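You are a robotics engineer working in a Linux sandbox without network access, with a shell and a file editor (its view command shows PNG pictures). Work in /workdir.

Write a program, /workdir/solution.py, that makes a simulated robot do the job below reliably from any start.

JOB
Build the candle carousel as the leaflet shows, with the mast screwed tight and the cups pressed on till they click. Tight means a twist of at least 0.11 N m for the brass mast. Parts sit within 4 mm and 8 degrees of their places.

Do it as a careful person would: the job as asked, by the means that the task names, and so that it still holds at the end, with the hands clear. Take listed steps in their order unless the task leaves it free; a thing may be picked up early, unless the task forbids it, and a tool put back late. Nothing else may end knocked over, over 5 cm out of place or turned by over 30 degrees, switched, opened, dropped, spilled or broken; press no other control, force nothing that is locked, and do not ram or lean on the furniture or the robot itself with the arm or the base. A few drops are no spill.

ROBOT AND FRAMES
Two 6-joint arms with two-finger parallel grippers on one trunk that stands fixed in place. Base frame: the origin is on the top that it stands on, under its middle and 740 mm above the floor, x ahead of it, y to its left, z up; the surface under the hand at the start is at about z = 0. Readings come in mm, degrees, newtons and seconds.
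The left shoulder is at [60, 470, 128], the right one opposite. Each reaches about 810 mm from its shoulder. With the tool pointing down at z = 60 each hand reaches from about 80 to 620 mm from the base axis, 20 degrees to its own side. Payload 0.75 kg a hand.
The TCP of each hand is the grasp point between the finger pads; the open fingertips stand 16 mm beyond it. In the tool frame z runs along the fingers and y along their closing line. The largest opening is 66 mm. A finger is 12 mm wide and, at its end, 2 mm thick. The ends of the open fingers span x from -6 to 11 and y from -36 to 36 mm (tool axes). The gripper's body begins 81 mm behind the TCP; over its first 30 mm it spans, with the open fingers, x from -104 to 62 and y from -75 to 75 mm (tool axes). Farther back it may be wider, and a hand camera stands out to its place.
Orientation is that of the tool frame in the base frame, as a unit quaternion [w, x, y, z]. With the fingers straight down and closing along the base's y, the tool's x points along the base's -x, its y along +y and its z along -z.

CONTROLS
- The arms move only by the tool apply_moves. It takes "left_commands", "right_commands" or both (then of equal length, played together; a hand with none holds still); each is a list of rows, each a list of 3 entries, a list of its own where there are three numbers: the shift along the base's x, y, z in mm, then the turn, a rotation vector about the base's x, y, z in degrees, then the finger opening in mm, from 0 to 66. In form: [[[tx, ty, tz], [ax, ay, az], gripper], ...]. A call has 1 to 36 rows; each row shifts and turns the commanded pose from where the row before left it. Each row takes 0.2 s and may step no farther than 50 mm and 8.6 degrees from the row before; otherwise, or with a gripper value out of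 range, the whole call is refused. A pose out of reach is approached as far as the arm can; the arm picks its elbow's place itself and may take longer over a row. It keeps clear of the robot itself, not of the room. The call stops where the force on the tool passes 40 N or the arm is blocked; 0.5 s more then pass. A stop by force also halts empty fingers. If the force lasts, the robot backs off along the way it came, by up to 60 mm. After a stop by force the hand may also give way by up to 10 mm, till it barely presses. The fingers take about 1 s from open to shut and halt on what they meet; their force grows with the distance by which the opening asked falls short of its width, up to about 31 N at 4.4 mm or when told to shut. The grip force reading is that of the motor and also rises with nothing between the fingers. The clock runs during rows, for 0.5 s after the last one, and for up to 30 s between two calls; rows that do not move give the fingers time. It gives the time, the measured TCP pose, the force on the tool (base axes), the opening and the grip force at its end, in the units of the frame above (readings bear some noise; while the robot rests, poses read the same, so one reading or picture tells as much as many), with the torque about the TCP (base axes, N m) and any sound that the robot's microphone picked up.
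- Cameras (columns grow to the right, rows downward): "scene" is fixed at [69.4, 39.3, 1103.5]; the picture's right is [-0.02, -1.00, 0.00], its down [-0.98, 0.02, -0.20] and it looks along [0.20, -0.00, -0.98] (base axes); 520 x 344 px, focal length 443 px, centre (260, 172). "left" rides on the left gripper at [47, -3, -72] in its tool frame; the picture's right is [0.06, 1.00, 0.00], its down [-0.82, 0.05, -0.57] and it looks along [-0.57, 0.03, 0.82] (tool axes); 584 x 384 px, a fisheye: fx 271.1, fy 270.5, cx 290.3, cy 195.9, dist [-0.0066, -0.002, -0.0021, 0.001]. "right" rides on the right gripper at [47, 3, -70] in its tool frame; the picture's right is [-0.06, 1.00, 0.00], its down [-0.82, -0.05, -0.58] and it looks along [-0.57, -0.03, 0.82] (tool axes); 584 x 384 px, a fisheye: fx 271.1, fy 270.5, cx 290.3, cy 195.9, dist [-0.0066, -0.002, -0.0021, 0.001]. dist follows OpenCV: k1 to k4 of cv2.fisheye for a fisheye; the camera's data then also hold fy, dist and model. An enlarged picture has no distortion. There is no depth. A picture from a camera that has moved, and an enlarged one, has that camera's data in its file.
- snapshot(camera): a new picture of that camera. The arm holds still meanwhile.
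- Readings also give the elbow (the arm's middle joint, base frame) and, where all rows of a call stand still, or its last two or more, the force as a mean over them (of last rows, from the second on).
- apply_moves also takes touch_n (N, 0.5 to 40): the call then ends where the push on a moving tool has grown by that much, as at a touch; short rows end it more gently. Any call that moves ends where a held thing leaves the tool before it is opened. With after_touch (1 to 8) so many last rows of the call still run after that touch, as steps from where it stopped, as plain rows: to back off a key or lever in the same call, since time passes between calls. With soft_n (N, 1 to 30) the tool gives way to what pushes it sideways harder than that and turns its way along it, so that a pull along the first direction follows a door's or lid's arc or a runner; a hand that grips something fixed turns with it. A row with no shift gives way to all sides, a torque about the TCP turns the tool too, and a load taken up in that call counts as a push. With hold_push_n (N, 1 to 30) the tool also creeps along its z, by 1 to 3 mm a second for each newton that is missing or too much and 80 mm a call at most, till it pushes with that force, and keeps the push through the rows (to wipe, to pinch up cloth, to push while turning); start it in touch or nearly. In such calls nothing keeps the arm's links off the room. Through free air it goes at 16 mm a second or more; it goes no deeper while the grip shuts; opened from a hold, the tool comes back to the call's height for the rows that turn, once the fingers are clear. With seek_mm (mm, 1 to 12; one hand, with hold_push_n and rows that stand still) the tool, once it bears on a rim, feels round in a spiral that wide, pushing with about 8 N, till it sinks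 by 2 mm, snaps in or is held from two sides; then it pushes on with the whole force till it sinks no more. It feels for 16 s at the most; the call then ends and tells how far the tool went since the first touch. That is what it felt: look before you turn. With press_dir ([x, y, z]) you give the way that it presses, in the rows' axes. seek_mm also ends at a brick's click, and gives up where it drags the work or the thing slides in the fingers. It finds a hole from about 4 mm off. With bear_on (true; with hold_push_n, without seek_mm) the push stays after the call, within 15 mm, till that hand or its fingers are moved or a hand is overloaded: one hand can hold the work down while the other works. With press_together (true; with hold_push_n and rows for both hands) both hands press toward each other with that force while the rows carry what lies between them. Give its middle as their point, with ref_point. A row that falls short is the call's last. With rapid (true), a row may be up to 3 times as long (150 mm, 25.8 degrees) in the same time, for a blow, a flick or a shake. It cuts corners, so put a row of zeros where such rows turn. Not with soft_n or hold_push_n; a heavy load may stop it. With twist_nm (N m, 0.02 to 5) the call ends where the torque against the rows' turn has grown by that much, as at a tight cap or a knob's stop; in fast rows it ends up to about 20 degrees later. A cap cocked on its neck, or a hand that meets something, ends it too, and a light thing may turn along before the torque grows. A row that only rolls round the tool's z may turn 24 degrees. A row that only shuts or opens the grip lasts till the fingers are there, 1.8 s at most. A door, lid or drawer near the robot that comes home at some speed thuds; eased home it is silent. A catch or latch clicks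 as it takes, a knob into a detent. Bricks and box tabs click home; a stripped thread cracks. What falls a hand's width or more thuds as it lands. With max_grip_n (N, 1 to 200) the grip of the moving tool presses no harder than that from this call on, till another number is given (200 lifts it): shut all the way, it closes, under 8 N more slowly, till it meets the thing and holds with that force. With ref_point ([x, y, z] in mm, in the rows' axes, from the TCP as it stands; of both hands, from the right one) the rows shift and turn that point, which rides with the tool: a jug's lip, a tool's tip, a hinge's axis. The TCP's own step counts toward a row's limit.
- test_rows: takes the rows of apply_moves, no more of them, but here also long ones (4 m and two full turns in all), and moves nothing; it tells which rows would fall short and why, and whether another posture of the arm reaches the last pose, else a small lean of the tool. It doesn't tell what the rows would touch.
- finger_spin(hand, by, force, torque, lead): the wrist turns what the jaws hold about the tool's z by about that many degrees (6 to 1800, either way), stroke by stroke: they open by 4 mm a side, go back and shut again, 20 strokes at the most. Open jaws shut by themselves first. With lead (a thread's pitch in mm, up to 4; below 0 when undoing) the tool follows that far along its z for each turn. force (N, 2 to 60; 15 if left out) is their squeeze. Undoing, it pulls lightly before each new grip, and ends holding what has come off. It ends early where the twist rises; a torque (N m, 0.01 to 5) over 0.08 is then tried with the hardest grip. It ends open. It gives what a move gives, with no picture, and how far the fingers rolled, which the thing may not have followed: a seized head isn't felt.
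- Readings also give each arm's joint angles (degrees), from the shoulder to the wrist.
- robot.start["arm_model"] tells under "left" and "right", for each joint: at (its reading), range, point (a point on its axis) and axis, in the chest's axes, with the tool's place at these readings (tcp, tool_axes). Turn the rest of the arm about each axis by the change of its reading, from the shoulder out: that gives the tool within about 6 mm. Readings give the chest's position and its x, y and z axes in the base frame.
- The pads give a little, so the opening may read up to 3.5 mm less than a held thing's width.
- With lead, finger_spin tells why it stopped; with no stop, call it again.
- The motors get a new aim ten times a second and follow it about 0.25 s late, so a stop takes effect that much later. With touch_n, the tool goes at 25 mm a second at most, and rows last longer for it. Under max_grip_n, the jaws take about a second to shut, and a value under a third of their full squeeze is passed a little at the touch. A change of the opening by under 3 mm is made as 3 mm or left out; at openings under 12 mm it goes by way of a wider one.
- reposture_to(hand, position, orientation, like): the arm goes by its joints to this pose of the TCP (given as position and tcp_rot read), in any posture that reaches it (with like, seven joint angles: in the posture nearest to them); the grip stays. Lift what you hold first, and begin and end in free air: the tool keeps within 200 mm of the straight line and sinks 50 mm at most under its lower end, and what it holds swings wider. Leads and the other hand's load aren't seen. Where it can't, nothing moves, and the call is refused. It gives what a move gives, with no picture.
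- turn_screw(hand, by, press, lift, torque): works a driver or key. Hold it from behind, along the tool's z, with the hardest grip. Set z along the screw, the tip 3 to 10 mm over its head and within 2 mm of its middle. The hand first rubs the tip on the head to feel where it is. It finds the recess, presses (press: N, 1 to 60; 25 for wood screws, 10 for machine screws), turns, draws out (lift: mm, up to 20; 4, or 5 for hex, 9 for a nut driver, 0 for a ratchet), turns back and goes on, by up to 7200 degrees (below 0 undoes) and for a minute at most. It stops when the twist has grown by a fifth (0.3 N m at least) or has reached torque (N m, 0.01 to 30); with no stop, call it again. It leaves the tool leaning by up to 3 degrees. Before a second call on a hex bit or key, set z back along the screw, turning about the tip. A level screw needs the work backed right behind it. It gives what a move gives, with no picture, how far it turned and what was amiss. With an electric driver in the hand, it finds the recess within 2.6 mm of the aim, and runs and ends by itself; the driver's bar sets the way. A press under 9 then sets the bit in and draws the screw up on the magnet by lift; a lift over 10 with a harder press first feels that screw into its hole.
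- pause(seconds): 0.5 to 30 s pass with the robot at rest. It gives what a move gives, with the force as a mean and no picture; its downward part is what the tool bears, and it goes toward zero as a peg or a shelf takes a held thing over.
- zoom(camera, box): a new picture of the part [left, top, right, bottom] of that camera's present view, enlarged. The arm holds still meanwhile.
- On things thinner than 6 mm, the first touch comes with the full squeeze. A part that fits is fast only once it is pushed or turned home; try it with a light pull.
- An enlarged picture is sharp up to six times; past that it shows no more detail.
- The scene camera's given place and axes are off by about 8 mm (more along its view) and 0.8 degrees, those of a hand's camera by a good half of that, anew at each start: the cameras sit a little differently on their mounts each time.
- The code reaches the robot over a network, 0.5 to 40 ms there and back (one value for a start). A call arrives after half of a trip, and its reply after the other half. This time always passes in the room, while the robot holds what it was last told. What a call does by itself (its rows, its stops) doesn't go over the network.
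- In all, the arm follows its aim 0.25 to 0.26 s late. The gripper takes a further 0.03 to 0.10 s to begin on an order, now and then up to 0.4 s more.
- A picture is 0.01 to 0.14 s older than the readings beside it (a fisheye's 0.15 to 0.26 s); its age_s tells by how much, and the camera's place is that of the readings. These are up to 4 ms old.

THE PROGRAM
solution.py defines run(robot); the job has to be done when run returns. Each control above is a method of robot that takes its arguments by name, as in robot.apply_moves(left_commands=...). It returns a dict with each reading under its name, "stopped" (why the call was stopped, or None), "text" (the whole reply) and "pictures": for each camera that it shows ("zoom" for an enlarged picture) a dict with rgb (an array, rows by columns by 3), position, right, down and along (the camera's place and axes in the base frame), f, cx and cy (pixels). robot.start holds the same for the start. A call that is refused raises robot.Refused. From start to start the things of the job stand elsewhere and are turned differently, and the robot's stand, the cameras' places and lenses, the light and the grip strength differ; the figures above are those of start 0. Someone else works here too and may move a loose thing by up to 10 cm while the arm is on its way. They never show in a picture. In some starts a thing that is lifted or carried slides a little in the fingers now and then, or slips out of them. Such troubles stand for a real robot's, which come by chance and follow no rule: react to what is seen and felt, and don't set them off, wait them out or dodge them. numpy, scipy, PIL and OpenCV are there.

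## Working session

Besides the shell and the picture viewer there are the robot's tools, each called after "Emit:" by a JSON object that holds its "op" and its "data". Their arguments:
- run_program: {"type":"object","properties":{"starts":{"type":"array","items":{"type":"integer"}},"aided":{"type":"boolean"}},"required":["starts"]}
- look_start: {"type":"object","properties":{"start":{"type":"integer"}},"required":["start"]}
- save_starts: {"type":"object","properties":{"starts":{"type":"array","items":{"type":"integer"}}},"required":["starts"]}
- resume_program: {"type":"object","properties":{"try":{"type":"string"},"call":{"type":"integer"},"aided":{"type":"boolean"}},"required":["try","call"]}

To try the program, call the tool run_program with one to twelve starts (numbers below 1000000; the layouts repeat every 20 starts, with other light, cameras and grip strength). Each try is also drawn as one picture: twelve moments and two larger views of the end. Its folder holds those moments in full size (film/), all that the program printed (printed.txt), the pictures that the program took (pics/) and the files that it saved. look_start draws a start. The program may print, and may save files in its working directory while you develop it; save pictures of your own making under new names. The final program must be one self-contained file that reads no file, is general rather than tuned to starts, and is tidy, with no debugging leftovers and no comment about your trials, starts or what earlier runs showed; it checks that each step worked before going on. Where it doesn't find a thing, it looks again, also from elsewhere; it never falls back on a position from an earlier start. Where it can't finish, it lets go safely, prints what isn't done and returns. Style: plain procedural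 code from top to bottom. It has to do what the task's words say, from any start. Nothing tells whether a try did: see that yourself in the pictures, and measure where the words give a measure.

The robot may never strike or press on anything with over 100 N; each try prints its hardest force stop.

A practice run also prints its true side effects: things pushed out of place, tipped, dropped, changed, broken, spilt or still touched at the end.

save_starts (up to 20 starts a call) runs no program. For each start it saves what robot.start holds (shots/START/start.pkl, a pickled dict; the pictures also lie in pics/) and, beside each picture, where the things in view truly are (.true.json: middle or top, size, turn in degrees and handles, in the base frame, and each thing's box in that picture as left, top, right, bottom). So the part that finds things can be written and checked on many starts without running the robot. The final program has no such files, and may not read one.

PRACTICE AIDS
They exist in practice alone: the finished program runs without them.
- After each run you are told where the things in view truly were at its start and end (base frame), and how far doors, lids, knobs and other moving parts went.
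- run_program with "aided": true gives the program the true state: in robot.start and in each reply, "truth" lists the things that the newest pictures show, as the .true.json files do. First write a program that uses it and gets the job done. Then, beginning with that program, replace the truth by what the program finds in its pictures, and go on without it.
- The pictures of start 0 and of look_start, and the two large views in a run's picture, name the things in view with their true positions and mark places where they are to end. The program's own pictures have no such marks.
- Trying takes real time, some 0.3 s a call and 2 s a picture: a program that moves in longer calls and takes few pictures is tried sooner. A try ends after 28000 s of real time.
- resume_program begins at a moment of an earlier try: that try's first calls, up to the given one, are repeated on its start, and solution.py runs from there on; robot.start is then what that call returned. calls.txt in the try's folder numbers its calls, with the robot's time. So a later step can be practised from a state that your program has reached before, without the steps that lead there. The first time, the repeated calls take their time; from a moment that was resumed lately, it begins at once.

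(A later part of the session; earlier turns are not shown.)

```bash
cd /workdir; cat src/50_handle* src/60_steps*
```

```text
# ---------------------------------------------------------------- looking at one thing

def screens_near(point, views, but=None):
    """The known things that may hide this point from the views."""
    way = np.vstack([np.linspace(point, view["pose"][:3, 3], 8) for view in views])
    return [(SHAPES[thing["kind"]], pose_of(name)) for name, thing in THINGS.items() if name not in (but, "base")
            and np.linalg.norm(balls_of(thing["kind"], pose_of(name))[:, None, :3] - way, axis=2).min() < 90]


def screens_for(view, name):
    return screens_near(extent(name).mean(0), [view], name)


def extent(name):
    balls = balls_of(THINGS[name]["kind"], pose_of(name))
    return np.vstack([balls[:, :3] + balls[:, 3:] * way for way in np.vstack([np.eye(3), -np.eye(3)])])


def sight(view, name, reach, leeway):
    """Where the view shows a thing that is near its known place, and how well."""
    pose, kind = pose_of(name), THINGS[name]["kind"]
    middle, _, alike = LYING[kind] if lies(kind, pose) else (0, 0, 360)
    pivot = frame(carry(pose, middle * UP))
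    span = leeway[5] if leeway[5] >= 10 and (middle or kind in ("base", "fan", "star")) else 0
    fits = []
    for flip in range(0, 360, alike if span >= 30 else 360):
        guesses = [pivot @ frame(axes=about(2, flip + spin)) @ inverse(pivot) @ pose for spin in sorted(range(-span, span + 1, 5), key=abs)]
        fits.append(locate([view], SHAPES[kind], guesses, reach, (pivot, guesses[0], leeway), screens_for(view, name)))
    pose, support = max(fits, key=lambda fit: fit[1])
    if middle and kind != "star":
        pose = pose @ frame(axes=about(2, azimuth_of(-pose[2, :3])))
    return pose, support


def sight_load(hand):
    """Measures how the load sits in the hand, also where it has slid or swung between the fingers."""
    name = ARM[hand]["load"]
    view, was, tool, thing = close_up(hand, extent(name)), pose_of(name), tool_pose(hand), THINGS[name]
    model, pivot = SHAPES[thing["kind"]], tool @ frame(thing["grip"]["pinch"])
    pose, support = locate([view], model, [was], 6, (pivot, was, [3, 1, 3, 1, 5, 3]), screens_for(view, name))
    if support < max(0.6, 0.85 * thing["support"]):
        view = close_up(hand, np.vstack([extent(name), extent(name) - 30 * UP]), 20)
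        guesses = [moved(pivot @ frame(axes=about(1, swung)) @ inverse(pivot) @ was, -slid * UP)
                   for slid in range(0, 36, 5) for swung in (0, -8, 8, -18, 18)]
        wide = locate([view], model, guesses, 8, (pivot, was, [15, 1, 15, 1, 20, 5]), screens_for(view, name))
        if wide[1] > support + 0.05:
            pose, support = wide
    if support > 0.45:
        thing.update({"in hand": inverse(tool) @ pose, "support": support})
    return support


def inspect(name, reach, leeway, looks=3):
    """Goes to look at a thing from the sides that show most of it. Returns its pose and the support."""
    kind, pose = THINGS[name]["kind"], pose_of(name)
    options = []
    for distance in ({"base": 290, "mast": 240, "rack": 290}.get(kind, 200), 330, 400):
        for hand in HANDS:
            for tool in viewpoints(hand, extent(name).mean(0), (15, 35, 50), [distance]):
                view = dict(ARM[hand]["lens"], pose=tool @ ARM[hand]["mount"], screens=[])
                shown = outline(view, SHAPES[kind], pose, screens_for(view, name), 2.0)[2].sum()
                options.append((shown * (1 + 0.3 * (not parked(hand))) + 0.1 * ease(hand, solve(hand, tool)), hand, tool))
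        if options:
            break
    best = pose, 0.0
    while options and looks and best[1] < 0.6:
        _, hand, tool = max(options, key=lambda option: option[0])
        options = [option for option in options if angle_between(option[2][:3, 1], tool[:3, 1]) > 45]
        if look_from(hand, tool):
            best = max(best, sight(close_up(hand, extent(name), 12 + reach), name, reach, leeway), key=lambda fit: fit[1])
            looks -= 1
    return best


def confirm(name):
    """Tells whether a close look finds a loose thing about where it is believed to be, and notes its pose."""
    pose, support = inspect(name, 22, [20, 20, 8, 12, 12, 30], 2)
    THINGS[name]["pose"] = pose
    return support > 0.65 and not is_another(name, pose)


# ---------------------------------------------------------------- choosing a grip

AZIMUTHS = range(-180, 180, 15)
# height: of the grip on the part; pinch: that point in the tool frame; open: the opening beforehand; lean: the one preferred;
# symmetry: the part may be turned by multiples of this at its seat
USUAL = {"force": 200, "leans": range(0, 61, 10), "azimuths": AZIMUTHS, "symmetry": 15}
SIDEWAYS = {"pinch": (2.7, 0, 12.5), "lean": 60, "leans": (-70, -60, -50, -40, *range(60, 111, 10)), "azimuths": (-180, 0), "symmetry": 15}
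GRIPS = {"mast": dict(USUAL, height=96, pinch=(0, 0, 5), open=44, width=18.9, lean=0),
         "cup": dict(USUAL, height=19.5, pinch=(2.5, 0, 12), open=40, width=19.0, lean=30),
         "candle": dict(USUAL, height=56, pinch=(2, 0, 9), open=34, width=12.8, lean=25, force=20),
         "fan": dict(USUAL, height=23.5, pinch=(2, 0, 12), open=40, width=18.0, lean=20, symmetry=45, azimuths=[a for a in AZIMUTHS if a % 45]),
         "star": dict(USUAL, height=35, pinch=(2, 0, 10), open=32, width=9.7, lean=20, symmetry=180, azimuths=(-90, 90)),
         "lying mast": dict(SIDEWAYS, height=100, open=34, width=18.9, force=200),
         "lying candle": dict(SIDEWAYS, height=52, open=28, width=12.8, force=20),
         "lying star": dict(SIDEWAYS, height=43.3, open=64, width=45.0, force=200)}


def style_of(name):
    kind = THINGS[name]["kind"]
    return "lying " + kind if lies(kind, pose_of(name)) else kind


def grip_pose(grip, pose, azimuth, lean):
    """The tool's pose on a part; azimuth and lean count in the part's own frame."""
    axes = tool_axes(azimuth, lean)
    return pose @ frame(grip["height"] * UP - axes @ grip["pinch"], axes)


def backed(pose, distance):
    return moved(pose, -distance * pose[:3, 2])


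def floor_level():
    return THINGS["base"]["pose"][2, 3]


def grip_merit(hand, grip, pose, azimuth, lean, balls):
    """Above 0 where the hand can come to the part, hold it and raise it; the more the safer."""
    tool = grip_pose(grip, pose, azimuth, lean)
    joints = [solve(hand, at) for at in (tool, backed(tool, 45), moved(tool, 40 * UP))]
    merit = min(ease(hand, q) for q in joints)
    if merit > 0:
        floor = floor_level() - 8 if pose[2, 2] > 0.6 else carry(tool, grip["pinch"])[2] - 15
        merit = min(merit, *(room(hand, q, balls, grip["open"], floor) - 3 for q in joints))
    return merit


def merits(grip, pose, without, azimuths=AZIMUTHS):
    """The merit of every way to hold a part at this pose, by hand, lean and azimuth."""
    balls = obstacles(without)
    return np.array([[[grip_merit(hand, grip, pose, azimuth, lean, balls) if azimuth in azimuths else -99.0
                       for azimuth in AZIMUTHS] for lean in grip["leans"]] for hand in HANDS])


def best_move(grip, taking, putting, symmetry):
    """The best hold that serves at both ends: its worth, hand, lean, azimuth, and the spin of the part on the way."""
    options = []
    for spin in range(-180, 180, symmetry):
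        there = np.roll(putting, -spin // AZIMUTHS.step, axis=2)
        worth = np.minimum(np.minimum(taking, there), 14) + 0.05 * (np.minimum(taking, 25) + np.minimum(there, 25))
        worth -= 0.05 * np.minimum(np.abs(np.array(grip["leans"]) - grip["lean"]), 60)[:, None] + abs(spin) / 150
        hand, lean, azimuth = np.unravel_index(worth.argmax(), worth.shape)
        options.append((worth.max(), HANDS[hand], grip["leans"][lean], AZIMUTHS[azimuth], spin))
    return max(options)


def free_spots(name):
    """Places on the bare mat round the base where the part could stand."""
    kind, base, balls = THINGS[name]["kind"], THINGS["base"]["pose"], obstacles([name])
    spots = []
    for reach, azimuth in itertools.product((125, 185), range(0, 360, 30)):
        spot = frame(carry(base, reach * heading(azimuth)))
        under = np.linalg.norm(GRID - spot[:2, 3], axis=2) < 28
        if gap_between(balls_of(kind, spot), balls) > 18 and under.any() and np.percentile(RUN["mat"][under], 3) > 0.55:
            spots.append(spot)
    return spots


# ---------------------------------------------------------------- taking, carrying, letting go

# what each kind of part goes onto, and how high over that thing's foot its own foot then is
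ONTO = {"mast": ("base", 14.4), "cup": ("base", 14.2), "candle": ("cup", 11.0), "fan": ("mast", 128.0), "star": ("fan", 26.0)}


def bearers(name):
    """The things of the carousel that the part is in, on or over."""
    foot = pose_of(name)[:3, 3]
    return [other for other in named(ONTO[THINGS[name]["kind"]][0]) if THINGS[other]["built"]
            and np.linalg.norm((pose_of(other)[:3, 3] - foot)[:2]) < (70 if other == "base" else 12)]


def holds(hand):
    name = ARM[hand]["load"]
    return bool(name) and -4 < opening(hand) - THINGS[name]["grip"]["width"] < 2.5


def find_again(name):
    """Looks for a part that isn't where it was: first close by, then all over the table."""
    THINGS[name]["built"] = False
    if not confirm(name):
        del THINGS[name]
        survey(True)


def free_hand(hand):
    """Stands the load on the mat or, where it has slipped out, looks for it. Tells whether the hand is free."""
    name = ARM[hand]["load"]
    if holds(hand):
        thing, balls = THINGS[name], obstacles([name])
        options = []
        for spot, spin in itertools.product(free_spots(name), AZIMUTHS):
            q = solve(hand, spot @ frame(axes=about(2, spin)) @ inverse(thing["in hand"]))
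            worth = min(ease(hand, q), room(hand, q, balls, thing["grip"]["open"], floor_level() - 8))
            options += [(worth, spot @ frame(axes=about(2, spin)))] * int(worth > 0)
        for _, spot in sorted(options, key=lambda option: -option[0])[:12:4]:
            if holds(hand):
                set_down(hand, spot)
    if ARM[hand]["load"] and not holds(hand):
        thing, pose = THINGS[name], pose_of(name)
        rest = max([floor_level()] + [pose_of(other)[2, 3] + ONTO[thing["kind"]][1] for other in bearers(name)])
        thing["pose"], ARM[hand]["load"] = frame([*pose[:2, 3], rest], about(2, azimuth_of(pose[:3, 1]) - 90)), None
        wait(hand, 3, thing["grip"]["open"])
        slide(hand, backed(tool_pose(hand), 40))
        find_again(name)
    return not ARM[hand]["load"]


def pick(hand, name, lean, azimuth):
    """Takes the part and lifts it clear. Tells whether the hand holds it."""
    thing = THINGS[name]
    grip = thing["grip"] = GRIPS[style_of(name)]
    tilt = 3 if style_of(name) in ("mast", "candle", "star") else 8

    def goal():
        return grip_pose(grip, thing["pose"], azimuth, lean)

    ARM[hand]["grip"] = grip["open"]
    if not go(hand, backed(goal(), 50)):
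        return False
    for attempt in range(4):
        wait(hand, 1)
        reach = 6 if attempt or bearers(name) else 18
        pose, support = sight(close_up(hand, extent(name), 6 + reach), name, reach, [reach / 2, reach / 2, 3, tilt, tilt, 6])
        if support < 0.5:
            slide(hand, backed(goal(), 50))
            find_again(name)
            return False
        thing["pose"] = pose
        miss = tool_pose(hand)[:3, :3].T @ miss_of(tool_pose(hand), goal(), grip["pinch"])[:3]
        if np.all(np.abs(miss) < np.array([1.4, 1.2, 1.4]) + 0.5 * attempt):
            break
        if not attempt:
            if grip_merit(hand, grip, pose, azimuth, lean, obstacles([name, *bearers(name)])) < -2:
                return False
            slide(hand, backed(goal(), 25))
            slide(hand, backed(goal(), 8), speed=0.6)
        slide(hand, goal(), speed=0.5)
        settle(hand, goal(), grip["pinch"], 0.8, 1.0, 1.5, 5)
    thing["in hand"], thing["support"], ARM[hand]["load"] = inverse(tool_pose(hand)) @ thing["pose"], 0.0, name
    wait(hand, 1, 0, max_grip_n=grip["force"])
    wait(hand, 2)
    if holds(hand):
        sight_load(hand)
        slide(hand, moved(tool_pose(hand), 45 * unit(UP + thing["pose"][:3, 2] * thing["pose"][2, 2])), speed=0.4)
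    if holds(hand):
        sight_load(hand)
    return holds(hand)


def over(hand, seat, height):
    """The tool's pose that holds the load so high over its seat."""
    return moved(seat, height * UP) @ inverse(THINGS[ARM[hand]["load"]]["in hand"])


def above(hand, seat):
    return pose_of(ARM[hand]["load"])[2, 3] - seat[2, 3]


def hover(hand, seat, height):
    """Comes to rest with the load's foot over the seat, and notes how the arm hangs when nothing touches it."""
    arm = ARM[hand]
    slide(hand, over(hand, seat, height), speed=0.3)
    settle(hand, over(hand, seat, height), THINGS[arm["load"]]["in hand"][:3, 3])
    note_hanging(hand)


def push(hand, force):
    """Presses down with this force from where the tool is; with none, it takes all strain off the arm."""
    goal = true_joints(hand) + ARM[hand]["hanging"] + lag_for(hand, -force * UP)
    reply = play(hand, paced(hand, ARM[hand]["command"], [goal] * 3, 0.6))
    ARM[hand]["slack"] = np.zeros(6)
    return reply


def let_go(hand):
    arm = ARM[hand]
    thing = THINGS[arm["load"]]
    thing["pose"], arm["load"] = pose_of(arm["load"]), None
    wait(hand, 3, thing["grip"]["open"])
    slide(hand, backed(tool_pose(hand), 50), speed=0.5)


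def set_down(hand, spot):
    """Stands the load on the mat."""
    name = ARM[hand]["load"]
    if go(hand, over(hand, spot, 40)) and holds(hand):
        sight_load(hand)
        hover(hand, spot, 5)
    else:
        return
    if holds(hand):
        slide(hand, over(hand, spot, -2), step=3, speed=0.15)
        push(hand, 4)
        push(hand, 0)
        let_go(hand)
        THINGS[name]["pose"] = spot


def next_move(names, seat, parent):
    """The best move for one of these loose parts: as best_move, then the part, and a spot on the mat if it has to go by one."""
    kind = THINGS[names[0]]["kind"]
    grips = {name: GRIPS[style_of(name)] for name in names}
    styles = {kind, *map(style_of, names)}
    taking = {name: merits(grip, pose_of(name), [name, *bearers(name)], grip["azimuths"]) for name, grip in grips.items()}
    putting = {style: merits(GRIPS[style], seat, [names[0], parent]) for style in styles}
    if kind == "mast":
        for style in styles:
            putting[style][:, np.array(GRIPS[style]["leans"]) != 0] = -99
    plan = max((*best_move(grip, taking[name], putting[style_of(name)], grip["symmetry"]), name, None) for name, grip in grips.items())
    best = plan[0] + 2
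    for spot in free_spots(names[0]) if plan[0] < 4 and kind != "star" else []:
        there = {style: merits(GRIPS[style], spot, names[:1]) for style in styles}
        onward = best_move(GRIPS[kind], there[kind], putting[kind], AZIMUTHS.step)[0]
        first = max((*best_move(grip, taking[name], there[style_of(name)], AZIMUTHS.step), name) for name, grip in grips.items())
        if min(first[0], onward) + 0.1 * onward > best:
            best, plan = min(first[0], onward) + 0.1 * onward, (*first, spot)
    return plan


def loose(kind):
    return [name for name in named(kind) if not THINGS[name]["built"]]


def fetch(kind, seat, parent):
    """Brings a loose part into a grip that serves at the seat, by way of the mat if need be.

    Returns the hand and the spin that the part gets at the seat, or None.
    """
    for _ in range(8):
        if not loose(kind):
            return None
        worth, hand, lean, azimuth, spin, name, spot = next_move(loose(kind), seat, parent)
        if worth < -4:
            return None
        if pick(hand, name, lean, azimuth):
            if spot is None:
                return hand, spin
            set_down(hand, spot @ frame(axes=about(2, spin)))
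        if not free_hand(hand):
            return None
    return None


# ---------------------------------------------------------------- putting together

# how high over its seat a part first touches, and below which height it is surely in
FITS = {"mast": (9.6, 6.5), "cup": (7.5, 3.5), "candle": (18.0, 13.5), "fan": (22.0, 17.5), "star": (14.0, 12.0)}
HUB_PLAY = 2.6  # how far the fan wheel tilts freely on the needle; more than that shoves its hub off centre


def shift_carousel(change):
    for thing in THINGS.values():
        if thing["built"]:
            thing["pose"] = change @ thing["pose"]


def sight_parent(hand, parent, reach):
    """Measures from here where the thing is that takes the load."""
    was = pose_of(parent)
    points = carry(was, [(0, 0, 155), (0, 0, 85)]) if parent == "mast" else extent(parent)
    tilt, spin = {"base": (0.2, 3), "fan": (4, 10)}.get(parent, (0.3, 0.1))
    pose, support = sight(close_up(hand, points), parent, reach, [reach, reach, 1.5, tilt, tilt, spin])
    if support > 0.55:
        shift_carousel(frame(pose[:3, 3], about(2, azimuth_of(pose[:3, 0]))) @ inverse(frame(was[:3, 3], about(2, azimuth_of(was[:3, 0]))))
                       if parent == "base" else frame(pose[:3, 3] - was[:3, 3]))
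        if parent == "fan":
            free = np.degrees(pose[:2, 2]) - RUN["shoved"]
            RUN["shoved"] += unit(free) * max(np.linalg.norm(free) - HUB_PLAY, 0)
            THINGS[parent]["pose"] = pose
    return support > 0.55


def seat_on(parent, point, spin=0):
    return frame(carry(pose_of(parent), point), about(2, azimuth_of(THINGS["base"]["pose"][:3, 0]) + spin))


def find_carousel(hand):
    """Looks with this empty hand whether the base has been moved, and if so notes its new place."""
    was = THINGS["base"]["pose"]
    for tool in viewpoints(hand, carry(was, BASE_TOP * UP), (15, 30), (345,))[::6]:
        if look_from(hand, tool):
            _, pose, support = sight_base(hand, True)
            if support > 0.6:
                spin = (azimuth_of(pose[:3, 0]) - azimuth_of(was[:3, 0]) + 60) % 120 - 60
                if np.linalg.norm(pose[:2, 3] - was[:2, 3]) > 8:
                    shift_carousel(frame(pose[:3, 3], about(2, azimuth_of(was[:3, 0]) + spin)) @ inverse(was))
                return


def insert(hand, parent, point, spin):
    """Lines the load up over its seat by sight and lowers it in. Returns the seat, or None where it won't go in."""
    thing = THINGS[ARM[hand]["load"]]
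    touch, inside = FITS[thing["kind"]]
    for again in (True, False):
        if not go(hand, over(hand, seat_on(parent, point, spin), touch + 28)):
            return None
        wait(hand, 1)
        if not holds(hand):
            return None
        sight_load(hand)
        if sight_parent(hand, parent, 12):
            break
        if again:
            find_carousel(HANDS[hand == "left"])
    drift = np.zeros(3)
    for attempt in range(8):
        slide(hand, over(hand, seat_on(parent, point, spin), touch + 10), speed=0.4)
        wait(hand, 1)
        if not holds(hand):
            return None
        sight_load(hand)
        sight_parent(hand, parent, 4)
        seat = seat_on(parent, point, spin)
        aim = moved(seat, (2.5 if parent == "mast" else 0.9) * (attempt > 2) * heading(140 * attempt) - drift)
        hover(hand, aim, touch + 2)
        deeper = over(hand, aim, inside - 3.5)
        slide(hand, deeper, step=3, speed=0.15)
        for _ in range(2):
            if above(hand, seat) > inside:
                nudge(hand, deeper, thing["in hand"][:3, 3])
        if above(hand, seat) <= inside and holds(hand):
            sight_load(hand)
            if above(hand, seat) <= inside + 1:
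                return seat
        if not holds(hand):
            return None
        drift = 0.7 * drift + 0.4 * np.clip(pose_of(ARM[hand]["load"])[:3, 3] - seat[:3, 3], -2.5, 2.5) * [1, 1, 0]
        push(hand, 0)
    slide(hand, over(hand, seat, touch + 28), speed=0.4)
    return None


def roll(hand, to, step, **options):
    start = ARM[hand]["command"]
    count = max(1, int(np.ceil(abs(to - start[5]) / step)))
    return play(hand, list(np.linspace(start, [*start[:5], to], count + 1)[1:]), **options)


def twist_felt(hand):
    return -np.dot(RUN["read"][hand + "_wrist_torque"], read_pose(hand)[:3, 2])


def regrip_mast(hand):
    """Opens, rolls the wrist back and takes hold of the mast again, on its axis."""
    arm, mast = ARM[hand], THINGS["mast"]
    push(hand, 0)
    mast["pose"], arm["load"] = frame(pose_of("mast")[:3, 3]), None
    wait(hand, 2, 34)
    if not arm["anchored"]:
        anchor(hand)
    roll(hand, -150, 20)
    pose, support = sight(close_up(hand, extent("mast")), "mast", 5, [3, 3, 3, 0.5, 0.5, 1])
    if support > 0.4:
        mast["pose"] = frame(pose[:3, 3], mast["pose"][:3, :3])
    goal = grip_pose(mast["grip"], mast["pose"], azimuth_of(tool_pose(hand)[:3, 1]) - 90, 0)
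    settle(hand, goal, mast["grip"]["pinch"], 0.5, 3.0, 0.6, 5)
    note_hanging(hand)
    mast["in hand"], arm["load"] = inverse(tool_pose(hand)) @ mast["pose"], "mast"
    wait(hand, 1, 0, max_grip_n=15)
    wait(hand, 1)


def screw_tight(hand):
    """Turns the mast down stroke by stroke and tightens it. Tells whether the twist was reached."""
    arm = ARM[hand]
    for _ in range(10):
        push(hand, 10)
        if roll(hand, 150, 12, twist_nm=0.07)["stopped"] and holds(hand):
            if arm["command"][5] > 115:
                regrip_mast(hand)
            wait(hand, 2, 0, max_grip_n=200)
            push(hand, 10)
            twists = [0.0]
            while len(twists) < 13 and min(twists[-2:]) < 0.18:
                roll(hand, arm["command"][5] + 3, 1.5)
                twists.append(twist_felt(hand))
            if max(np.convolve(twists, np.ones(3) / 3, "same")) > 0.135 or min(twists[-2:]) >= 0.18:
                return True
        if not holds(hand):
            return False
        regrip_mast(hand)
    return False


def press_home(hand, seat):
    """Presses the cup on, harder and harder, till it clicks."""
    for force in (8, 14, 19, 24, 29, 34, 40, 46, 52):
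        reply = push(hand, force)
        if "snap" in reply["text"] or "click" in reply["text"]:
            return True
        if reply["stopped"] or np.linalg.norm(reply[hand + "_force"]) > 33 or above(hand, seat) > FITS["cup"][1] + 1:
            break
    return False


def balance_star(hand, seat):
    """Lowers the star's pin to the hole's floor and steers it till the wheel hangs level with its hub centred.

    A wheel whose hub sits off the needle's middle tips over under the star, so the pin shoves the hub back.
    """
    offset = np.zeros(3)
    for step in range(24):
        nudge(hand, over(hand, moved(seat, offset), 1.5), THINGS["star"]["in hand"][:3, 3])
        wait(hand, 1)
        if not holds(hand) or not sight_parent(hand, "fan", 4):
            return
        fan, pin = pose_of("fan"), pose_of("star")[:3, 3]
        wanted = -HUB_PLAY * unit(RUN["shoved"]) * (np.linalg.norm(RUN["shoved"]) > 0.6 + 0.01 * step)
        miss = wanted - np.degrees(fan[:2, 2])
        if not wanted.any() and np.linalg.norm(miss) < 1.3 + 0.06 * step and pin[2] - carry(fan, 26 * UP)[2] < 3.2:
            return
        offset[:2] = (pin - seat[:3, 3])[:2] + 0.3 * miss
        offset *= min(1, 2.5 / (np.linalg.norm(offset) + 1e-9))


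def mount(kind, parent, point):
    """One step of the leaflet. Returns the name of the part that sits in its place, or None."""
    for _ in range(12 if kind == "star" else 6):
        fetched = fetch(kind, seat_on(parent, point), parent)
        if not fetched:
            return None
        hand, spin = fetched
        name = ARM[hand]["load"]
        seat = insert(hand, parent, point, spin)
        if seat is not None:
            if kind == "mast":
                fast = screw_tight(hand)
            elif kind == "cup":
                fast = press_home(hand, seat)
            elif kind == "star":
                fast = not balance_star(hand, seat)
            else:
                slide(hand, over(hand, seat, -0.5), step=3, speed=0.15)
                fast = not push(hand, 3)["stopped"]
            if holds(hand):
                if kind != "star":
                    push(hand, 0)
                let_go(hand)
                if fast and sits(hand, name, parent, point, spin):
                    return name
        if not free_hand(hand):
            return None
    return None


def sits(hand, name, parent, point, spin):
    """Checks by sight that the part is in its place."""
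    wait(hand, 1)
    if name == "mast":
        pose, support = inspect("base", 25, [20, 20, 0.5, 0.1, 0.1, 40])
        if support > 0.6:
            THINGS["base"]["pose"] = frame(pose[:3, 3], about(2, azimuth_of(pose[:3, 0])))
    else:
        sight_parent(hand, parent, 5)
    seat = THINGS[name]["pose"] = seat_on(parent, point, spin)
    leeway, tilt = [3, 3, 4, 4, 4, 10], turn_of(swing(UP, pose_of(parent)[:3, 2]))
    level = name != "star" or np.linalg.norm(tilt) < 2
    if not level:
        THINGS[name]["pose"] = frame(seat[:3, 3], turn(2 * tilt) @ seat[:3, :3])
        RUN["shoved"] = unit(pose_of(parent)[:2, 2]) * max(np.linalg.norm(tilt) - HUB_PLAY, 1.2)
    pose, support = sight(close_up(hand, extent(name)), name, 6, leeway)
    if support < 0.45 or level and not in_place(pose, seat):
        pose, support = inspect(name, 10, leeway)
    if support < 0.45:
        find_again(name)
    elif level and in_place(pose, seat):
        THINGS[name].update(pose=pose if name == "fan" else seat, built=True)
    else:
        THINGS[name]["pose"] = pose
    return name in THINGS and THINGS[name]["built"]


def in_place(pose, seat):
    return np.linalg.norm(pose[:3, 3] - seat[:3, 3]) < 3.5 and angle_between(pose[:3, 2], UP) < 5.5


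def hardest_first(kind, seats):
    """The seats in the order of how little room each leaves the hands once the others are taken."""
    def room_at(seat):
        name = named(kind)[0]
        others = [balls_of(kind, seat_on(*other)) for other in seats if other is not seat]
        balls = np.vstack([obstacles([name, seat[0]]), *others])
        hands = [hand for hand in HANDS if any(np.linalg.norm(pose_of(part)[:3, 3] - SHOULDER[hand]) < 600 for part in named(kind))]
        return max(grip_merit(hand, GRIPS[kind], seat_on(*seat), azimuth, lean, balls)
                   for hand in hands or HANDS for lean in GRIPS[kind]["leans"] for azimuth in AZIMUTHS)
    return sorted(seats, key=room_at) if len(seats) > 1 and named(kind) else seats


FAILURES = {"mast": "the mast is not screwed tight", "cup": "not all cups are pressed on", "candle": "not all candles are in their cups",
            "fan": "the fan wheel is not on the mast", "star": "the star is not on the fan wheel"}


def build():
    """Goes through the leaflet's steps and returns what is left undone."""
    if not calibrate():
        return "the base was not found, so nothing is built"
    survey(False)
    for done, kind in enumerate(ONTO):
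        onto, height = ONTO[kind]
        points = [at + height * UP for at in (PEGS if kind == "cup" else [np.zeros(3)])]
        for parent, point in hardest_first(kind, list(itertools.product(named(onto), points))):
            if not mount(kind, parent, point):
                return "%s; not begun: %s" % (FAILURES[kind], ", ".join(list(ONTO)[done + 1:]) or "nothing")
    return None


def run(robot):
    RUN.update(robot=robot, read=robot.start, shoved=np.zeros(2))
    keep_over_missing()
    undone = build()
    for hand in HANDS:
        free_hand(hand)
        park(hand)
    print("Not done: " + undone if undone else "The carousel is built.")
```

```bash
cd /workdir; cat src/38_plan* src/35_shapes*
```

```text
# ---------------------------------------------------------------- keeping clear of things

FINGER_BOXES = np.array([[(-6, 0, 4), (11, 6.5, 16)], [(-12, 1, -12), (15.5, 13, 4)], [(-18, 2, -28), (20, 20, -12)],
                         [(-26, 4, -81), (24, 27, -28)]], float)
HAND_BOXES = np.array([[(-25, 0, -105), (25, 75, -81)], [(38, 0, -92), (64, 17, -62)], [(-35, 0, -235), (35, 38, -105)],
                       [(-120, 0, -140), (-30, 25, -88)]], float)
PARK = {hand: frame([280, 360 * SIDE[hand], 300], tool_axes(-70 * SIDE[hand], 25)) for hand in HANDS}
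POLE = np.array([(0, 0, z, 55 if z < 50 else 30) for z in range(0, 700, 35)], float)


def column(radius, low, high, at=(0, 0)):
    return [(*at, z, radius) for z in np.linspace(low, high, int((high - low) / radius) + 2)]


def ring(count, reach, height, radius):
    return [(*(reach * heading(360 * k / count))[:2], height, radius) for k in range(count)]


BALLS = {"base": ring(16, 58, 4, 18) + ring(6, 28, 4, 18) + [(0, 0, 10, 15)],
         "mast": [(0, 0, 6, 14)] + column(7, 15, 86) + column(10.5, 92, 116) + column(3.5, 126, 148),
         "cup": ring(8, 11, 6, 9) + [(0, 0, 22, 12)],
         "candle": column(7.3, 5, 70) + [(0, 0, 79, 3)],
         "fan": ring(20, 50, 10, 12) + ring(10, 28, 10, 11) + column(10, 6, 34),
         "star": [(0, 0, 38, 14), (0, 0, 54, 7), (0, 18, 43, 7), (0, -18, 43, 7), (0, 11, 22, 7), (0, -11, 22, 7), (0, 0, 4, 4)],
         "block": [(x, y, 7, 13) for x in (-11, 0, 11) for y in (-11, 0, 11)],
         "rack": [(x, y, 15, 13) for x in (-11, 11) for y in range(-66, 67, 12)]}


def balls_of(kind, pose):
    balls = np.array(BALLS[kind], float)
    return np.c_[carry(pose, balls[:, :3]), balls[:, 3]]


def gap_between(some, others):
    return (np.linalg.norm(some[:, None, :3] - others[:, :3], axis=2) - some[:, 3:] - others[:, 3]).min()


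def hand_boxes(width):
    return np.concatenate([FINGER_BOXES + [0, width / 2, 0], HAND_BOXES])


def pose_of(name):
    for hand in HANDS:
        if ARM[hand]["load"] == name:
            return tool_pose(hand) @ THINGS[name]["in hand"]
    return THINGS[name]["pose"]


def obstacles(without=()):
    """Balls that cover the known things and the camera's pole."""
    return np.vstack([POLE] + [balls_of(thing["kind"], pose_of(name)) for name, thing in THINGS.items() if name not in without])


def arm_balls(hand):
    pose, elbow, wrist = chain(hand, true_joints(hand))
    balls = [(*carry(pose, at), radius) for at, radius in (((0, 0, -10), 50), ((0, 0, -80), 80), ((-75, 0, -115), 55), ((0, 0, -150), 55))]
    return balls + [(*at, 45) for at in np.linspace(wrist, elbow, 7)]


def ease(hand, q):
    """How far the arm is from its limits and from sticking out sideways, in degrees or their worth."""
    wrist = chain(hand, q)[2] - SHOULDER[hand]
    outward = SIDE[hand] * max(UPPER_ARM[2] * np.sin(np.radians(q[0])) * np.sin(np.radians(q[1])), wrist[1], key=lambda y: SIDE[hand] * y)
    return min((q - JOINT_LOW).min(), (JOINT_HIGH - q).min(), (604 - np.linalg.norm(wrist)) / 2.5,
               (np.hypot(*wrist[:2]) - 175) / 3, (72 - outward) / 2)


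def room(hand, q, balls, width, floor=0.0, load=None):
    """The least gap that the arm and its load leave to the balls, the floor and the leaflet behind the base."""
    pose, elbow, wrist = chain(hand, q)
    boxes = hand_boxes(width)
    local = carry(inverse(pose), balls[:, :3])
    local[:, 1] = np.abs(local[:, 1])
    outside = np.maximum(np.maximum(boxes[:, 0] - local[:, None], local[:, None] - boxes[:, 1]), 0)
    gaps = [np.linalg.norm(outside, axis=2).min(1) - balls[:, 3]]
    share = np.clip((balls[:, :3] - wrist) @ (elbow - wrist) / FOREARM**2, 0, 1)
    gaps.append(np.linalg.norm(balls[:, :3] - wrist - np.outer(share, elbow - wrist), axis=1) - balls[:, 3] - 38)
    corners = np.vstack([np.c_[boxes[:, i, 0], side * boxes[:, 1, 1], boxes[:, k, 2]] for i in (0, 1) for k in (0, 1) for side in (-1, 1)])
    body = np.c_[carry(pose, corners), np.zeros(len(corners))]
    if load is not None:
        held = balls_of(load[0], pose @ load[1])
        gaps.append([gap_between(held, balls)])
        body = np.vstack([body, held])
    gaps.append(body[:, 2] - body[:, 3] - floor)
    if "base" in THINGS:
        x, _, z = THINGS["base"]["pose"][:3, 3]
        gaps.append(0.8 * (x + 140 - body[:, 0]) + 0.6 * (body[:, 2] - z) - body[:, 3])
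    return np.concatenate(gaps).min()


def load_of(hand):
    name = ARM[hand]["load"]
    return name and (THINGS[name]["kind"], THINGS[name]["in hand"])


def route(hand, goal, margin=22.0, tries=500):
    """Joint angles along a free way to the goal: straight, or else by way of one or two poses between."""
    balls = np.vstack([obstacles([ARM[hand]["load"]]), arm_balls(HANDS[hand == "left"])])
    width, load, start, floor = max(opening(hand), ARM[hand]["grip"]), load_of(hand), tool_pose(hand), RUN["floor"]
    limits = [0] + [ease(hand, solve(hand, pose)) - 1 for pose in (start, goal)]
    ends = [(pose[:3, 3], room(hand, solve(hand, pose), balls, width, floor, load)) for pose in (start, goal)]

    def free(a, b):
        path = line(hand, a, b, 20.0)
        steps = np.abs(np.diff([solve(hand, a)] + path, axis=0)).max(1)
        for i in sorted(range(len(path)), key=lambda i: i * 0.618 % 1):
            at = chain(hand, path[i])[0][:3, 3]
            need = min([margin] + [gap - 1 + 0.2 * np.linalg.norm(at - end) for end, gap in ends])
            if steps[i] > 25 or ease(hand, path[i]) < min(limits) or room(hand, path[i], balls, width, floor, load) < need:
                return None
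        return path

    chance = np.random.default_rng(0)
    change = turn_of(goal[:3, :3] @ start[:3, :3].T)
    trees = [[(start, [])], [(goal, [])]]
    path = free(start, goal)
    for attempt in range(0 if path else tries):
        share, scatter = chance.uniform(-0.1, 1.1), min(20 + 2 * attempt, 160)
        at = start[:3, 3] + share * (goal[:3, 3] - start[:3, 3]) + scatter * chance.normal(size=3) * [0.7, 0.7, 0]
        at[2] += abs(chance.normal()) * (scatter + 40)
        wobble = scatter * chance.normal(size=3) * ([0, 0, 0.3] if load else [0.08, 0.08, 0.3])
        between = frame(at, turn(wobble) @ turn(change * np.clip(share, 0, 1)) @ start[:3, :3])
        if ease(hand, solve(hand, between)) < 2:
            continue
        links = []
        for tree in trees:
            nearest = min(tree, key=lambda node: np.linalg.norm(node[0][:3, 3] - at))
            for pose, way in [tree[0]] + [nearest] * (nearest is not tree[0]):
                leg = free(between, pose)
                if leg:
                    links.append(leg + way)
                    tree.append((between, [solve(hand, between)] + links[-1]))
                    break
        if len(links) == 2:
            return links[0][::-1] + [solve(hand, between)] + links[1]
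    return path


def travel(hand, goal, speed=1.0):
    """Takes the hand to the goal by a free way and tells whether it got there."""
    if not ARM[hand].get("anchored"):
        anchor(hand)
    note_hanging(hand)
    path = route(hand, goal)
    return bool(path) and not follow(hand, path, speed)["stopped"]


def parked(hand):
    return np.linalg.norm(tool_pose(hand)[:3, 3] - PARK[hand][:3, 3]) < 40


def park(hand):
    return parked(hand) or travel(hand, PARK[hand])


def go(hand, goal):
    """Like travel, once the other hand is out of the way."""
    return park(HANDS[hand == "left"]) and travel(hand, goal)


def viewpoint(hand, target, azimuth, lean, distance):
    """The tool's pose from which the camera sees the target above the fingers, if the hand can be there."""
    axes = tool_axes(azimuth, lean)
    pose = frame(target - axes @ (distance * turn([0, -17, 0]) @ UP + ARM[hand]["mount"][:3, 3]), axes)
    q = solve(hand, pose)
    if ease(hand, q) > 3 and room(hand, q, obstacles([ARM[hand]["load"]]), 66, RUN["floor"], load_of(hand)) > 15:
        return pose
    return None


def viewpoints(hand, target, leans, distances):
    poses = [viewpoint(hand, target, *way) for way in itertools.product(range(-180, 180, 20), leans, distances)]
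    return [pose for pose in poses if pose is not None]


def look_from(hand, pose):
    if not ARM[hand]["load"]:
        ARM[hand]["grip"] = 66.0
    return pose is not None and go(hand, pose) and not wait(hand, 1)["stopped"]


# ---------------------------------------------------------------- shapes, each with its origin under its foot

BASE_TOP, STUD_TOP, PEG_TOP, PEG_CIRCLE = 13.0, 24.0, 20.8, 47.1
PEGS = [PEG_CIRCLE * heading(120 * k) for k in range(3)]
DISC = turned([(0, 3, 0), (75, 3, -1), (75, 10.5, 0), (72, 13, 0), (0, 13, 0)], 3.0)
STUD = turned([(0, 13, 0), (3, 13, -1), (3, 22.8, 0), (1.9, 24, 0.5), (0, 24, 0)], 0.8)
PEG_SOLIDS = [turned([(0, 13, 0), (3.92, 13, -1), (3.92, 19.3, 0.5), (2.8, 20.8, 0.5), (0, 20.8, 0)], 0.8, at) for at in PEGS]
BASE = [DISC, STUD] + PEG_SOLIDS


def prism(one, two, step):
    return faceted([one, two] + [[one[i - 1], one[i], two[i], two[i - 1]] for i in range(len(one))], step)


def box(half_x, half_y, height):
    foot = np.array([(-half_x, -half_y, 0), (half_x, -half_y, 0), (half_x, half_y, 0), (-half_x, half_y, 0)])
    return prism(foot, foot + height * UP, 2.5)


BLADE = np.array([(9, -3.5, 0), (56, -15.5, 0), (62, -11, 0), (62, 11, 0), (56, 15.5, 0), (9, 3.5, 0)]) @ about(0, 25).T + 11.3 * UP
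BLADES = [BLADE @ about(2, 45 * k).T for k in range(8)]
STAR = np.array([about(0, 36 * k) @ UP * (10.9 if k % 2 else 23.7) + 36 * UP for k in range(10)])
STAR_FACES = [STAR + [4.85, 0, 0], STAR - [4.85, 0, 0]]
SHAPES = {
    "base": BASE,
    "mast": [turned([(0, 0, 0), (12, 0, 0), (12, 11.5, 0.3), (5.95, 17.5, 0.2), (5.95, 85, -1), (9.45, 89, 0.3), (9.45, 118, 0.5),
                     (4, 123, 0.3), (2.47, 123, 0), (2.47, 148, 0.3), (0, 150, 0)], 1.0)],
    "cup": [turned([(0, 0, 0), (15.9, 0, 0), (15.9, 8.9, -1), (19, 8.9, 0), (19, 10.9, 0.5), (9.48, 11, 0.3), (9.48, 28.5, 0.5),
                    (8.96, 29, 0), (8.17, 29, 0.5), (6.97, 27.7, 1), (6.97, 12, 0), (0, 12, 0)], 0.8)],
    "candle": [turned([(0, 0, 0), (6.42, 0, 0), (6.42, 70.9, 0.5), (2.45, 75, 0.2), (0.58, 75, 0), (0.58, 81.8, 0), (0, 81.8, 0)], 0.8)],
    "fan": [turned([(0, 0, 0), (9, 0, 0), (9, 26, 0.7), (9, 39.55, 0.5), (8.55, 40, 0), (4.7, 40, 1), (3.47, 38.75, 1),
                    (3.47, 26, 0), (0, 26, 0)], 0.7),
            faceted(BLADES, 3.0, [(blade[i], blade[i + 1]) for blade in BLADES for i in (0, 2, 4)])],
    "star": [prism(*STAR_FACES, 1.5), faceted(STAR_FACES, 0.6, list(zip(*STAR_FACES))[::2]),
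             turned([(0, 0, 0), (3, 0, 0), (3, 25, -1), (0, 25, 0)], 0.7)],
    "block": [box(20, 20, 18)],
    "rack": [box(20, 75, 26)]}

FINGER_TIP = np.array([(7.7, 0, 16), (-2.3, 0, 16), (-2.3, 1.55, 16), (7.7, 1.55, 16)])
FINGER_ROOT = np.array([(24, 5.6, -45), (-23.3, 5.6, -45), (-23.3, 26.5, -45), (20.5, 26.7, -45)])


def fingers(width, swell=0.0):
    """Both fingers in the tool frame, with the edges that the hand's camera sees against the room."""
    model = []
    for side in (-1, 1):
        growth = swell * np.array([(1, -1, 1), (-1, -1, 1), (-1, 1, 1), (1, 1, 1)])
        tip, root = [(ring + growth + [0, width / 2, 0]) * [1, side, 1] for ring in (FINGER_TIP, FINGER_ROOT)]
        faces = [tip, root] + [[tip[i - 1], tip[i], root[i], root[i - 1]] for i in range(4)]
        edges = [(tip[0], tip[1]), (tip[1], (tip[1] + root[1]) / 2), (tip[3], (2 * tip[3] + root[3]) / 3)]
        model.append(faceted(faces, 0.8, edges))
    return model
```

```bash
cd /workdir; cat src/00_head* src/10_kin* src/20_move* src/40_calib*; ls dev; cat build.sh
```

```text
"""Builds the candle carousel: mast, three cups, three candles, fan wheel, star.

Lengths are in mm, angles in degrees, poses are 4 x 4 matrices in the base frame.
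"""
import itertools

import cv2
import numpy as np
from scipy.ndimage import gaussian_filter1d, maximum_filter1d
from scipy.optimize import least_squares
from scipy.spatial.transform import Rotation

HANDS = ("left", "right")
SIDE = {"left": 1, "right": -1}
UP = np.array([0.0, 0.0, 1.0])
RUN = {}        # the robot and its newest readings
ARM = {}        # for each hand: calibration, commanded pose, load
THINGS = {}     # for each thing found: its kind and pose


# ---------------------------------------------------------------- geometry

def unit(v):
    v = np.asarray(v, float)
    return v / (np.linalg.norm(v, axis=-1, keepdims=True) + 1e-12)


def turn(vector):
    return Rotation.from_rotvec(np.radians(vector)).as_matrix()


def turn_of(matrix):
    return np.degrees(Rotation.from_matrix(matrix).as_rotvec())


def frame(position=(0, 0, 0), axes=np.eye(3)):
    pose = np.eye(4)
    pose[:3, :3], pose[:3, 3] = axes, position
    return pose


def inverse(pose):
    return frame(-pose[:3, :3].T @ pose[:3, 3], pose[:3, :3].T)


def carry(pose, points):
    return np.asarray(points, float) @ pose[:3, :3].T + pose[:3, 3]


def moved(pose, shift):
    return frame(pose[:3, 3] + shift, pose[:3, :3])


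def twist(six):
    return frame(six[:3], turn(six[3:]))


def twist_of(pose):
    return np.r_[pose[:3, 3], turn_of(pose[:3, :3])]


def heading(azimuth):
    return np.array([np.cos(np.radians(azimuth)), np.sin(np.radians(azimuth)), 0.0])


def azimuth_of(vector):
    return np.degrees(np.arctan2(vector[1], vector[0]))


def angle_between(a, b):
    return np.degrees(np.arccos(np.clip(unit(a) @ unit(b), -1, 1)))


def swing(a, b):
    """The shortest turn that takes direction a to direction b."""
    return turn(unit(np.cross(a, b)) * angle_between(a, b))


def tool_axes(azimuth, lean):
    """Fingers down, then leant so that they point toward the azimuth; the camera trails."""
    return turn([0, 0, azimuth]) @ turn([0, -lean, 0]) @ np.diag([-1.0, 1.0, -1.0])


# ---------------------------------------------------------------- the arms' kinematics

SHOULDER = {"left": np.array([60.0, 470.0, 128.0]), "right": np.array([60.0, -470.0, 128.0])}
UPPER_ARM, FOREARM, WRIST_TO_TCP = np.array([60.0, 0.0, 300.0]), 300.0, 200.0
FLANGE = np.array([[0.0, 0.0, 1.0], [0.0, 1.0, 0.0], [-1.0, 0.0, 0.0]])
JOINT_LOW = np.array([-165, -60, 14, -160, 14, -168])
JOINT_HIGH = np.array([165, 65, 160, 160, 119, 168])


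def about(axis, angle):
    c, s = np.cos(np.radians(angle)), np.sin(np.radians(angle))
    i, j = (axis + 1) % 3, (axis + 2) % 3
    axes = np.eye(3)
    axes[i, i], axes[j, j], axes[j, i], axes[i, j] = c, c, s, -s
    return axes


def chain(hand, q):
    """The tool's pose, the elbow and the wrist at these joint angles."""
    axes = about(2, q[0]) @ about(1, q[1])
    elbow = SHOULDER[hand] + axes @ UPPER_ARM
    axes = axes @ about(1, q[2] - 90)
    wrist = elbow + FOREARM * axes[:, 0]
    axes = axes @ about(0, q[3]) @ about(1, q[4]) @ about(0, q[5])
    return frame(wrist + WRIST_TO_TCP * axes[:, 0], axes @ FLANGE), elbow, wrist


def solve(hand, pose):
    """Joint angles, elbow up, for a tool pose; the arm is stretched where the pose is too far."""
    w = pose[:3, 3] - WRIST_TO_TCP * pose[:3, 2] - SHOULDER[hand]
    out, far, upper = np.hypot(w[0], w[1]), np.linalg.norm(w), np.linalg.norm(UPPER_ARM)
    rise = np.arctan2(w[2], out) + np.arccos(np.clip((upper**2 + far**2 - FOREARM**2) / (2 * upper * far), -1, 1))
    pitch = -np.degrees(np.arctan2(w[2] - upper * np.sin(rise), out - upper * np.cos(rise)))
    shoulder = np.degrees(np.arctan2(UPPER_ARM[2], UPPER_ARM[0]) - rise)
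    m = (about(2, azimuth_of(w)) @ about(1, pitch)).T @ pose[:3, :3] @ FLANGE.T
    wrist = np.degrees([np.arctan2(m[1, 0], -m[2, 0]), np.arccos(np.clip(m[0, 0], -1, 1)), np.arctan2(m[0, 1], m[0, 2])])
    return np.r_[azimuth_of(w), shoulder, pitch - shoulder + 90, wrist]


def joint_error(q, errors):
    """True minus read joint angles: an offset for each joint, and sag by its lever."""
    fore = np.cos(np.radians(q[1] + q[2] - 90))
    upper = np.sin(np.radians(q[1] + 11))
    return errors[:6] + np.array([0, errors[6] * (upper + fore), errors[7] * fore, 0, 0, 0])


def read_pose(hand):
    w, x, y, z = RUN["read"][hand + "_tcp_rot"]
    return frame(RUN["read"][hand + "_position"], Rotation.from_quat([x, y, z, w]).as_matrix())


def true_joints(hand):
    q = solve(hand, read_pose(hand))
    return q + joint_error(q, ARM[hand]["errors"])


def tool_pose(hand):
    return chain(hand, true_joints(hand))[0]


def opening(hand):
    return RUN["read"][hand + "_gripper_width"]


# ---------------------------------------------------------------- moving

JOINT_STEP = np.array([7.0, 6.0, 7.0, 12.0, 10.0, 14.0])
DEAD_BAND = np.array([0.11, 0.65, 0.27, 0.13, 0.16, 0.09])  # half the play that friction gives each joint
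STIFFNESS = np.array([1.3, 5.5, 7.0, 1.2, 1.3, 0.15])       # N m for each degree that a joint lags
NIMBLE = np.array([0.1, 0.05, 0.15, 0.6, 0.6, 0.6])         # how readily each joint is used for small corrections


def call(name, **arguments):
    reply = getattr(RUN["robot"], name)(**arguments)
    if "clock" in reply:
        RUN["read"] = reply
    return reply


def anchor(hand):
    """Tells the arm its whole pose anew, in free air, since rows only ever add to the last command."""
    arm = ARM[hand]
    pose = chain(hand, arm["command"])[0]
    x, y, z, w = Rotation.from_matrix(pose[:3, :3]).as_quat()
    try:
        call("reposture_to", hand=hand, position=pose[:3, 3].tolist(), orientation=[w, x, y, z], like=RUN["read"][hand + "_joint angles"])
        arm["anchored"] = True
    except RUN["robot"].Refused:
        arm["anchored"] = False


def note_hanging(hand):
    """Notes by how much the command leads the joints while nothing touches the arm."""
    ARM[hand]["hanging"] = ARM[hand]["command"] - true_joints(hand) - ARM[hand]["slack"]


def play(hand, joints, grip=None, **options):
    """Commands these joint angles, a row each. Returns the last reply."""
    arm = ARM[hand]
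    if grip is not None:
        arm["grip"] = float(grip)
    for first in range(0, len(joints), 36):
        way = np.array([arm["command"], *joints[first:first + 36]])
        poses = [chain(hand, q)[0] for q in way]
        rows = [[(b[:3, 3] - a[:3, 3]).round(3).tolist(), turn_of(b[:3, :3] @ a[:3, :3].T).round(3).tolist(), arm["grip"]]
                for a, b in zip(poses, poses[1:])]
        reply = call("apply_moves", **{hand + "_commands": rows}, **options)
        for step in np.diff(way, axis=0):
            arm["slack"] = np.clip(arm["slack"] + step, -DEAD_BAND, DEAD_BAND)
        arm["command"] = way[-1]
        if reply["stopped"]:
            arm.update(command=true_joints(hand) + arm["hanging"], slack=np.zeros(6), anchored=False)
            break
    return reply


def paced(hand, start, goals, speed=1.0):
    """Rows from the start through the goals, small enough for the arm."""
    rows = []
    for goal in goals:
        count = max(1, int(np.ceil(np.max(np.abs(goal - start) / JOINT_STEP) / speed)))
        while True:
            steps = np.linspace(start, goal, count + 1)
            poses = [chain(hand, q)[0] for q in steps]
            sizes = [twist_of(inverse(a) @ b) for a, b in zip(poses, poses[1:])]
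            if max(max(np.linalg.norm(s[:3]) / 40, np.linalg.norm(s[3:]) / 8) for s in sizes) <= speed:
                break
            count += 1 + count // 6
        rows += list(steps[1:])
        start = goal
    return rows


def follow(hand, path, speed=1.0, **options):
    """Goes through a path of true joint angles, leading each joint by its dead band."""
    arm = ARM[hand]
    before = true_joints(hand)
    bias = arm["command"] - before - arm["slack"]
    goals, lead = [], arm["slack"]
    for q in path:
        lead = np.where(np.abs(q - before) > 0.03 + 0.2 * DEAD_BAND, np.sign(q - before) * DEAD_BAND, lead)
        goals.append(q + bias + lead)
        before = q
    return play(hand, paced(hand, arm["command"], goals, speed), **options)


def line(hand, start, goal, step=12.0):
    """Joint angles along the straight way between two tool poses."""
    change = turn_of(goal[:3, :3] @ start[:3, :3].T)
    shift = goal[:3, 3] - start[:3, 3]
    count = max(1, int(np.ceil(max(np.linalg.norm(shift) / step, np.linalg.norm(change) / 5))))
    return [solve(hand, frame(start[:3, 3] + shift * s, turn(change * s) @ start[:3, :3]))
            for s in np.arange(1, count + 1) / count]


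def slide(hand, goal, step=12.0, **options):
    return follow(hand, line(hand, tool_pose(hand), goal, step), **options)


def wait(hand, rows=2, grip=None, **options):
    return play(hand, [ARM[hand]["command"]] * rows, grip, **options)


def miss_of(pose, goal, point):
    return np.r_[carry(goal, point) - carry(pose, point), turn_of(goal[:3, :3] @ pose[:3, :3].T)]


def nudge(hand, goal, point, height=1.2, tilt=1.2):
    """One small move that takes a point of the tool frame toward its goal, mostly by the nimble joints."""
    q, scale = true_joints(hand), np.array([0.15, 0.15, 0.4 * height, 0.5 * tilt, 0.5 * tilt, 0.8])
    miss, *nudged = [miss_of(chain(hand, q + step)[0], goal, point) / scale for step in (0, *0.01 * np.eye(6))]
    slopes = (miss - nudged).T / 0.01
    return follow(hand, [q + 0.85 * np.linalg.solve(slopes.T @ slopes + np.diag(NIMBLE**-2), slopes.T @ miss)])


def settle(hand, goal, point, within=0.5, height=1.2, tilt=1.2, tries=7):
    """Nudges till the point is at its goal, and returns how far it is still off sideways."""
    for attempt in range(tries + 1):
        miss = miss_of(tool_pose(hand), goal, point)
        worst = max(np.hypot(*miss[:2]) / within, abs(miss[2]) / height, np.hypot(*miss[3:5]) / tilt)
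        if attempt == tries or worst < 1 + 0.12 * attempt:
            return np.hypot(*miss[:2])
        nudge(hand, goal, point, height, tilt)


def lag_for(hand, force):
    """By how much the command has to lead the joints for the tool to push with this force."""
    q = true_joints(hand)
    levers = np.array([chain(hand, q + 0.01 * one)[0][:3, 3] - chain(hand, q)[0][:3, 3] for one in np.eye(6)])
    return levers @ force / np.radians(0.01) / 1000 / STIFFNESS
# ---------------------------------------------------------------- calibrating both arms on the base

def start_arm(hand):
    picture = RUN["robot"].start["pictures"][hand]
    axes = Rotation.from_matrix(np.stack([picture["right"], picture["down"], picture["along"]], 1)).as_matrix()
    mount = inverse(read_pose(hand)) @ frame(picture["position"], axes)
    ARM[hand] = {"errors": np.zeros(8), "mount": mount, "given mount": mount, "finger mount": None,
                 "command": solve(hand, read_pose(hand)), "hanging": np.zeros(6), "slack": np.zeros(6), "anchored": False,
                 "grip": 66.0, "load": None, "sights": []}
    ARM[hand]["lens"] = view_of(hand, picture)


def find_mount(hand):
    """Places the camera on the hand by where it sees the fingers, at two openings."""
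    views = []
    for width in (46, 18):
        wait(hand, 4, width)
        views.append(close_up(hand, carry(tool_pose(hand), [(10, -30, 16), (-12, 30, -10)]), 25))
    mount, poses = ARM[hand]["given mount"], []
    prior = (np.eye(4), np.eye(4), [5, 5, 5, 0.3, 0.3, 0.3])
    for view in views:
        view.update(pose=mount, screens=[])
        guesses = [frame(unit(mount[:3, 3]) * depth) for depth in (0, -5, 5, -10, 10)]
        pose, support = locate([view], fingers(view["opening"]), guesses, 13, prior)
        poses += [twist_of(pose)] * int(support > 0.5)
    wait(hand, 3, 66)
    if poses:
        ARM[hand]["mount"] = ARM[hand]["finger mount"] = inverse(twist(np.mean(poses, axis=0))) @ mount
    return bool(poses)


def adjust():
    """Fits joint errors, camera mounts and the base's pose to all sights of the base."""
    base = THINGS["base"]["pose"]
    level = frame(base[:3, 3], about(2, azimuth_of(base[:3, 0])))

    def unpack(x):
        arms = {hand: (part[:8], twist(part[8:]) @ ARM[hand]["given mount"]) for hand, part in zip(HANDS, (x[4:18], x[18:]))}
        return level @ twist([*x[:3], 0, 0, x[3]]), arms

    def misfit(x):
        pose, arms = unpack(x)
        terms = [x[:4] / 50, x[4:] / np.tile([2, 1, 1, 3, 3, 3, 0.5, 0.5, 4, 4, 4, 0.4, 0.4, 0.4], 2)]
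        for hand, (errors, mount) in arms.items():
            if ARM[hand]["finger mount"] is not None:
                terms.append(twist_of(ARM[hand]["finger mount"] @ inverse(mount)) / [0.15, 0.1, 0.3, 1, 1, 1])
            for q, seen in ARM[hand]["sights"]:
                camera = chain(hand, q + joint_error(q, errors))[0] @ mount
                terms.append(twist_of(inverse(pose) @ camera @ seen) / [0.4, 0.4, 0.5, 0.2, 0.2, 0.15])
        return np.concatenate(terms)

    x = np.concatenate([np.zeros(4)] + [np.r_[ARM[hand]["errors"], twist_of(ARM[hand]["mount"] @ inverse(ARM[hand]["given mount"]))]
                                        for hand in HANDS])
    x = least_squares(misfit, x, max_nfev=6).x
    fit = least_squares(misfit, x, loss="soft_l1", f_scale=1.5, max_nfev=15)
    THINGS["base"]["pose"], arms = unpack(fit.x)
    for hand, (errors, mount) in arms.items():
        ARM[hand].update(errors=errors, mount=mount)
    return np.sqrt(np.mean(fit.fun**2))


armcal.py
basefits.pkl
c1.py
c2.py
c3.py
cal_base.py
cal_base2.py
core.py
dims.py
e1.py
e10.py
e2.py
e3.py
e4.py
e5.py
e6.py
e7.py
e8.py
e9.py
ed.py
fing.py
fing2.py
h.py
harness.py
j1.py
kin0.py
ld.py
lib0.py
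m1.py
m2.py
s1.py
s2.py
s3.py
s4.py
s5.py
s6.py
st.py
st2.py
sum.py
sv.py
t.py
t2.py
t3.py
v.py
vis0.py
x.py
#!/bin/bash
cd /workdir; cat src/*.py > solution.py; for f in "$@"; do cat dev/$f.py >> solution.py; done; python3 -c "import ast;ast.parse(open('solution.py').read())"
```

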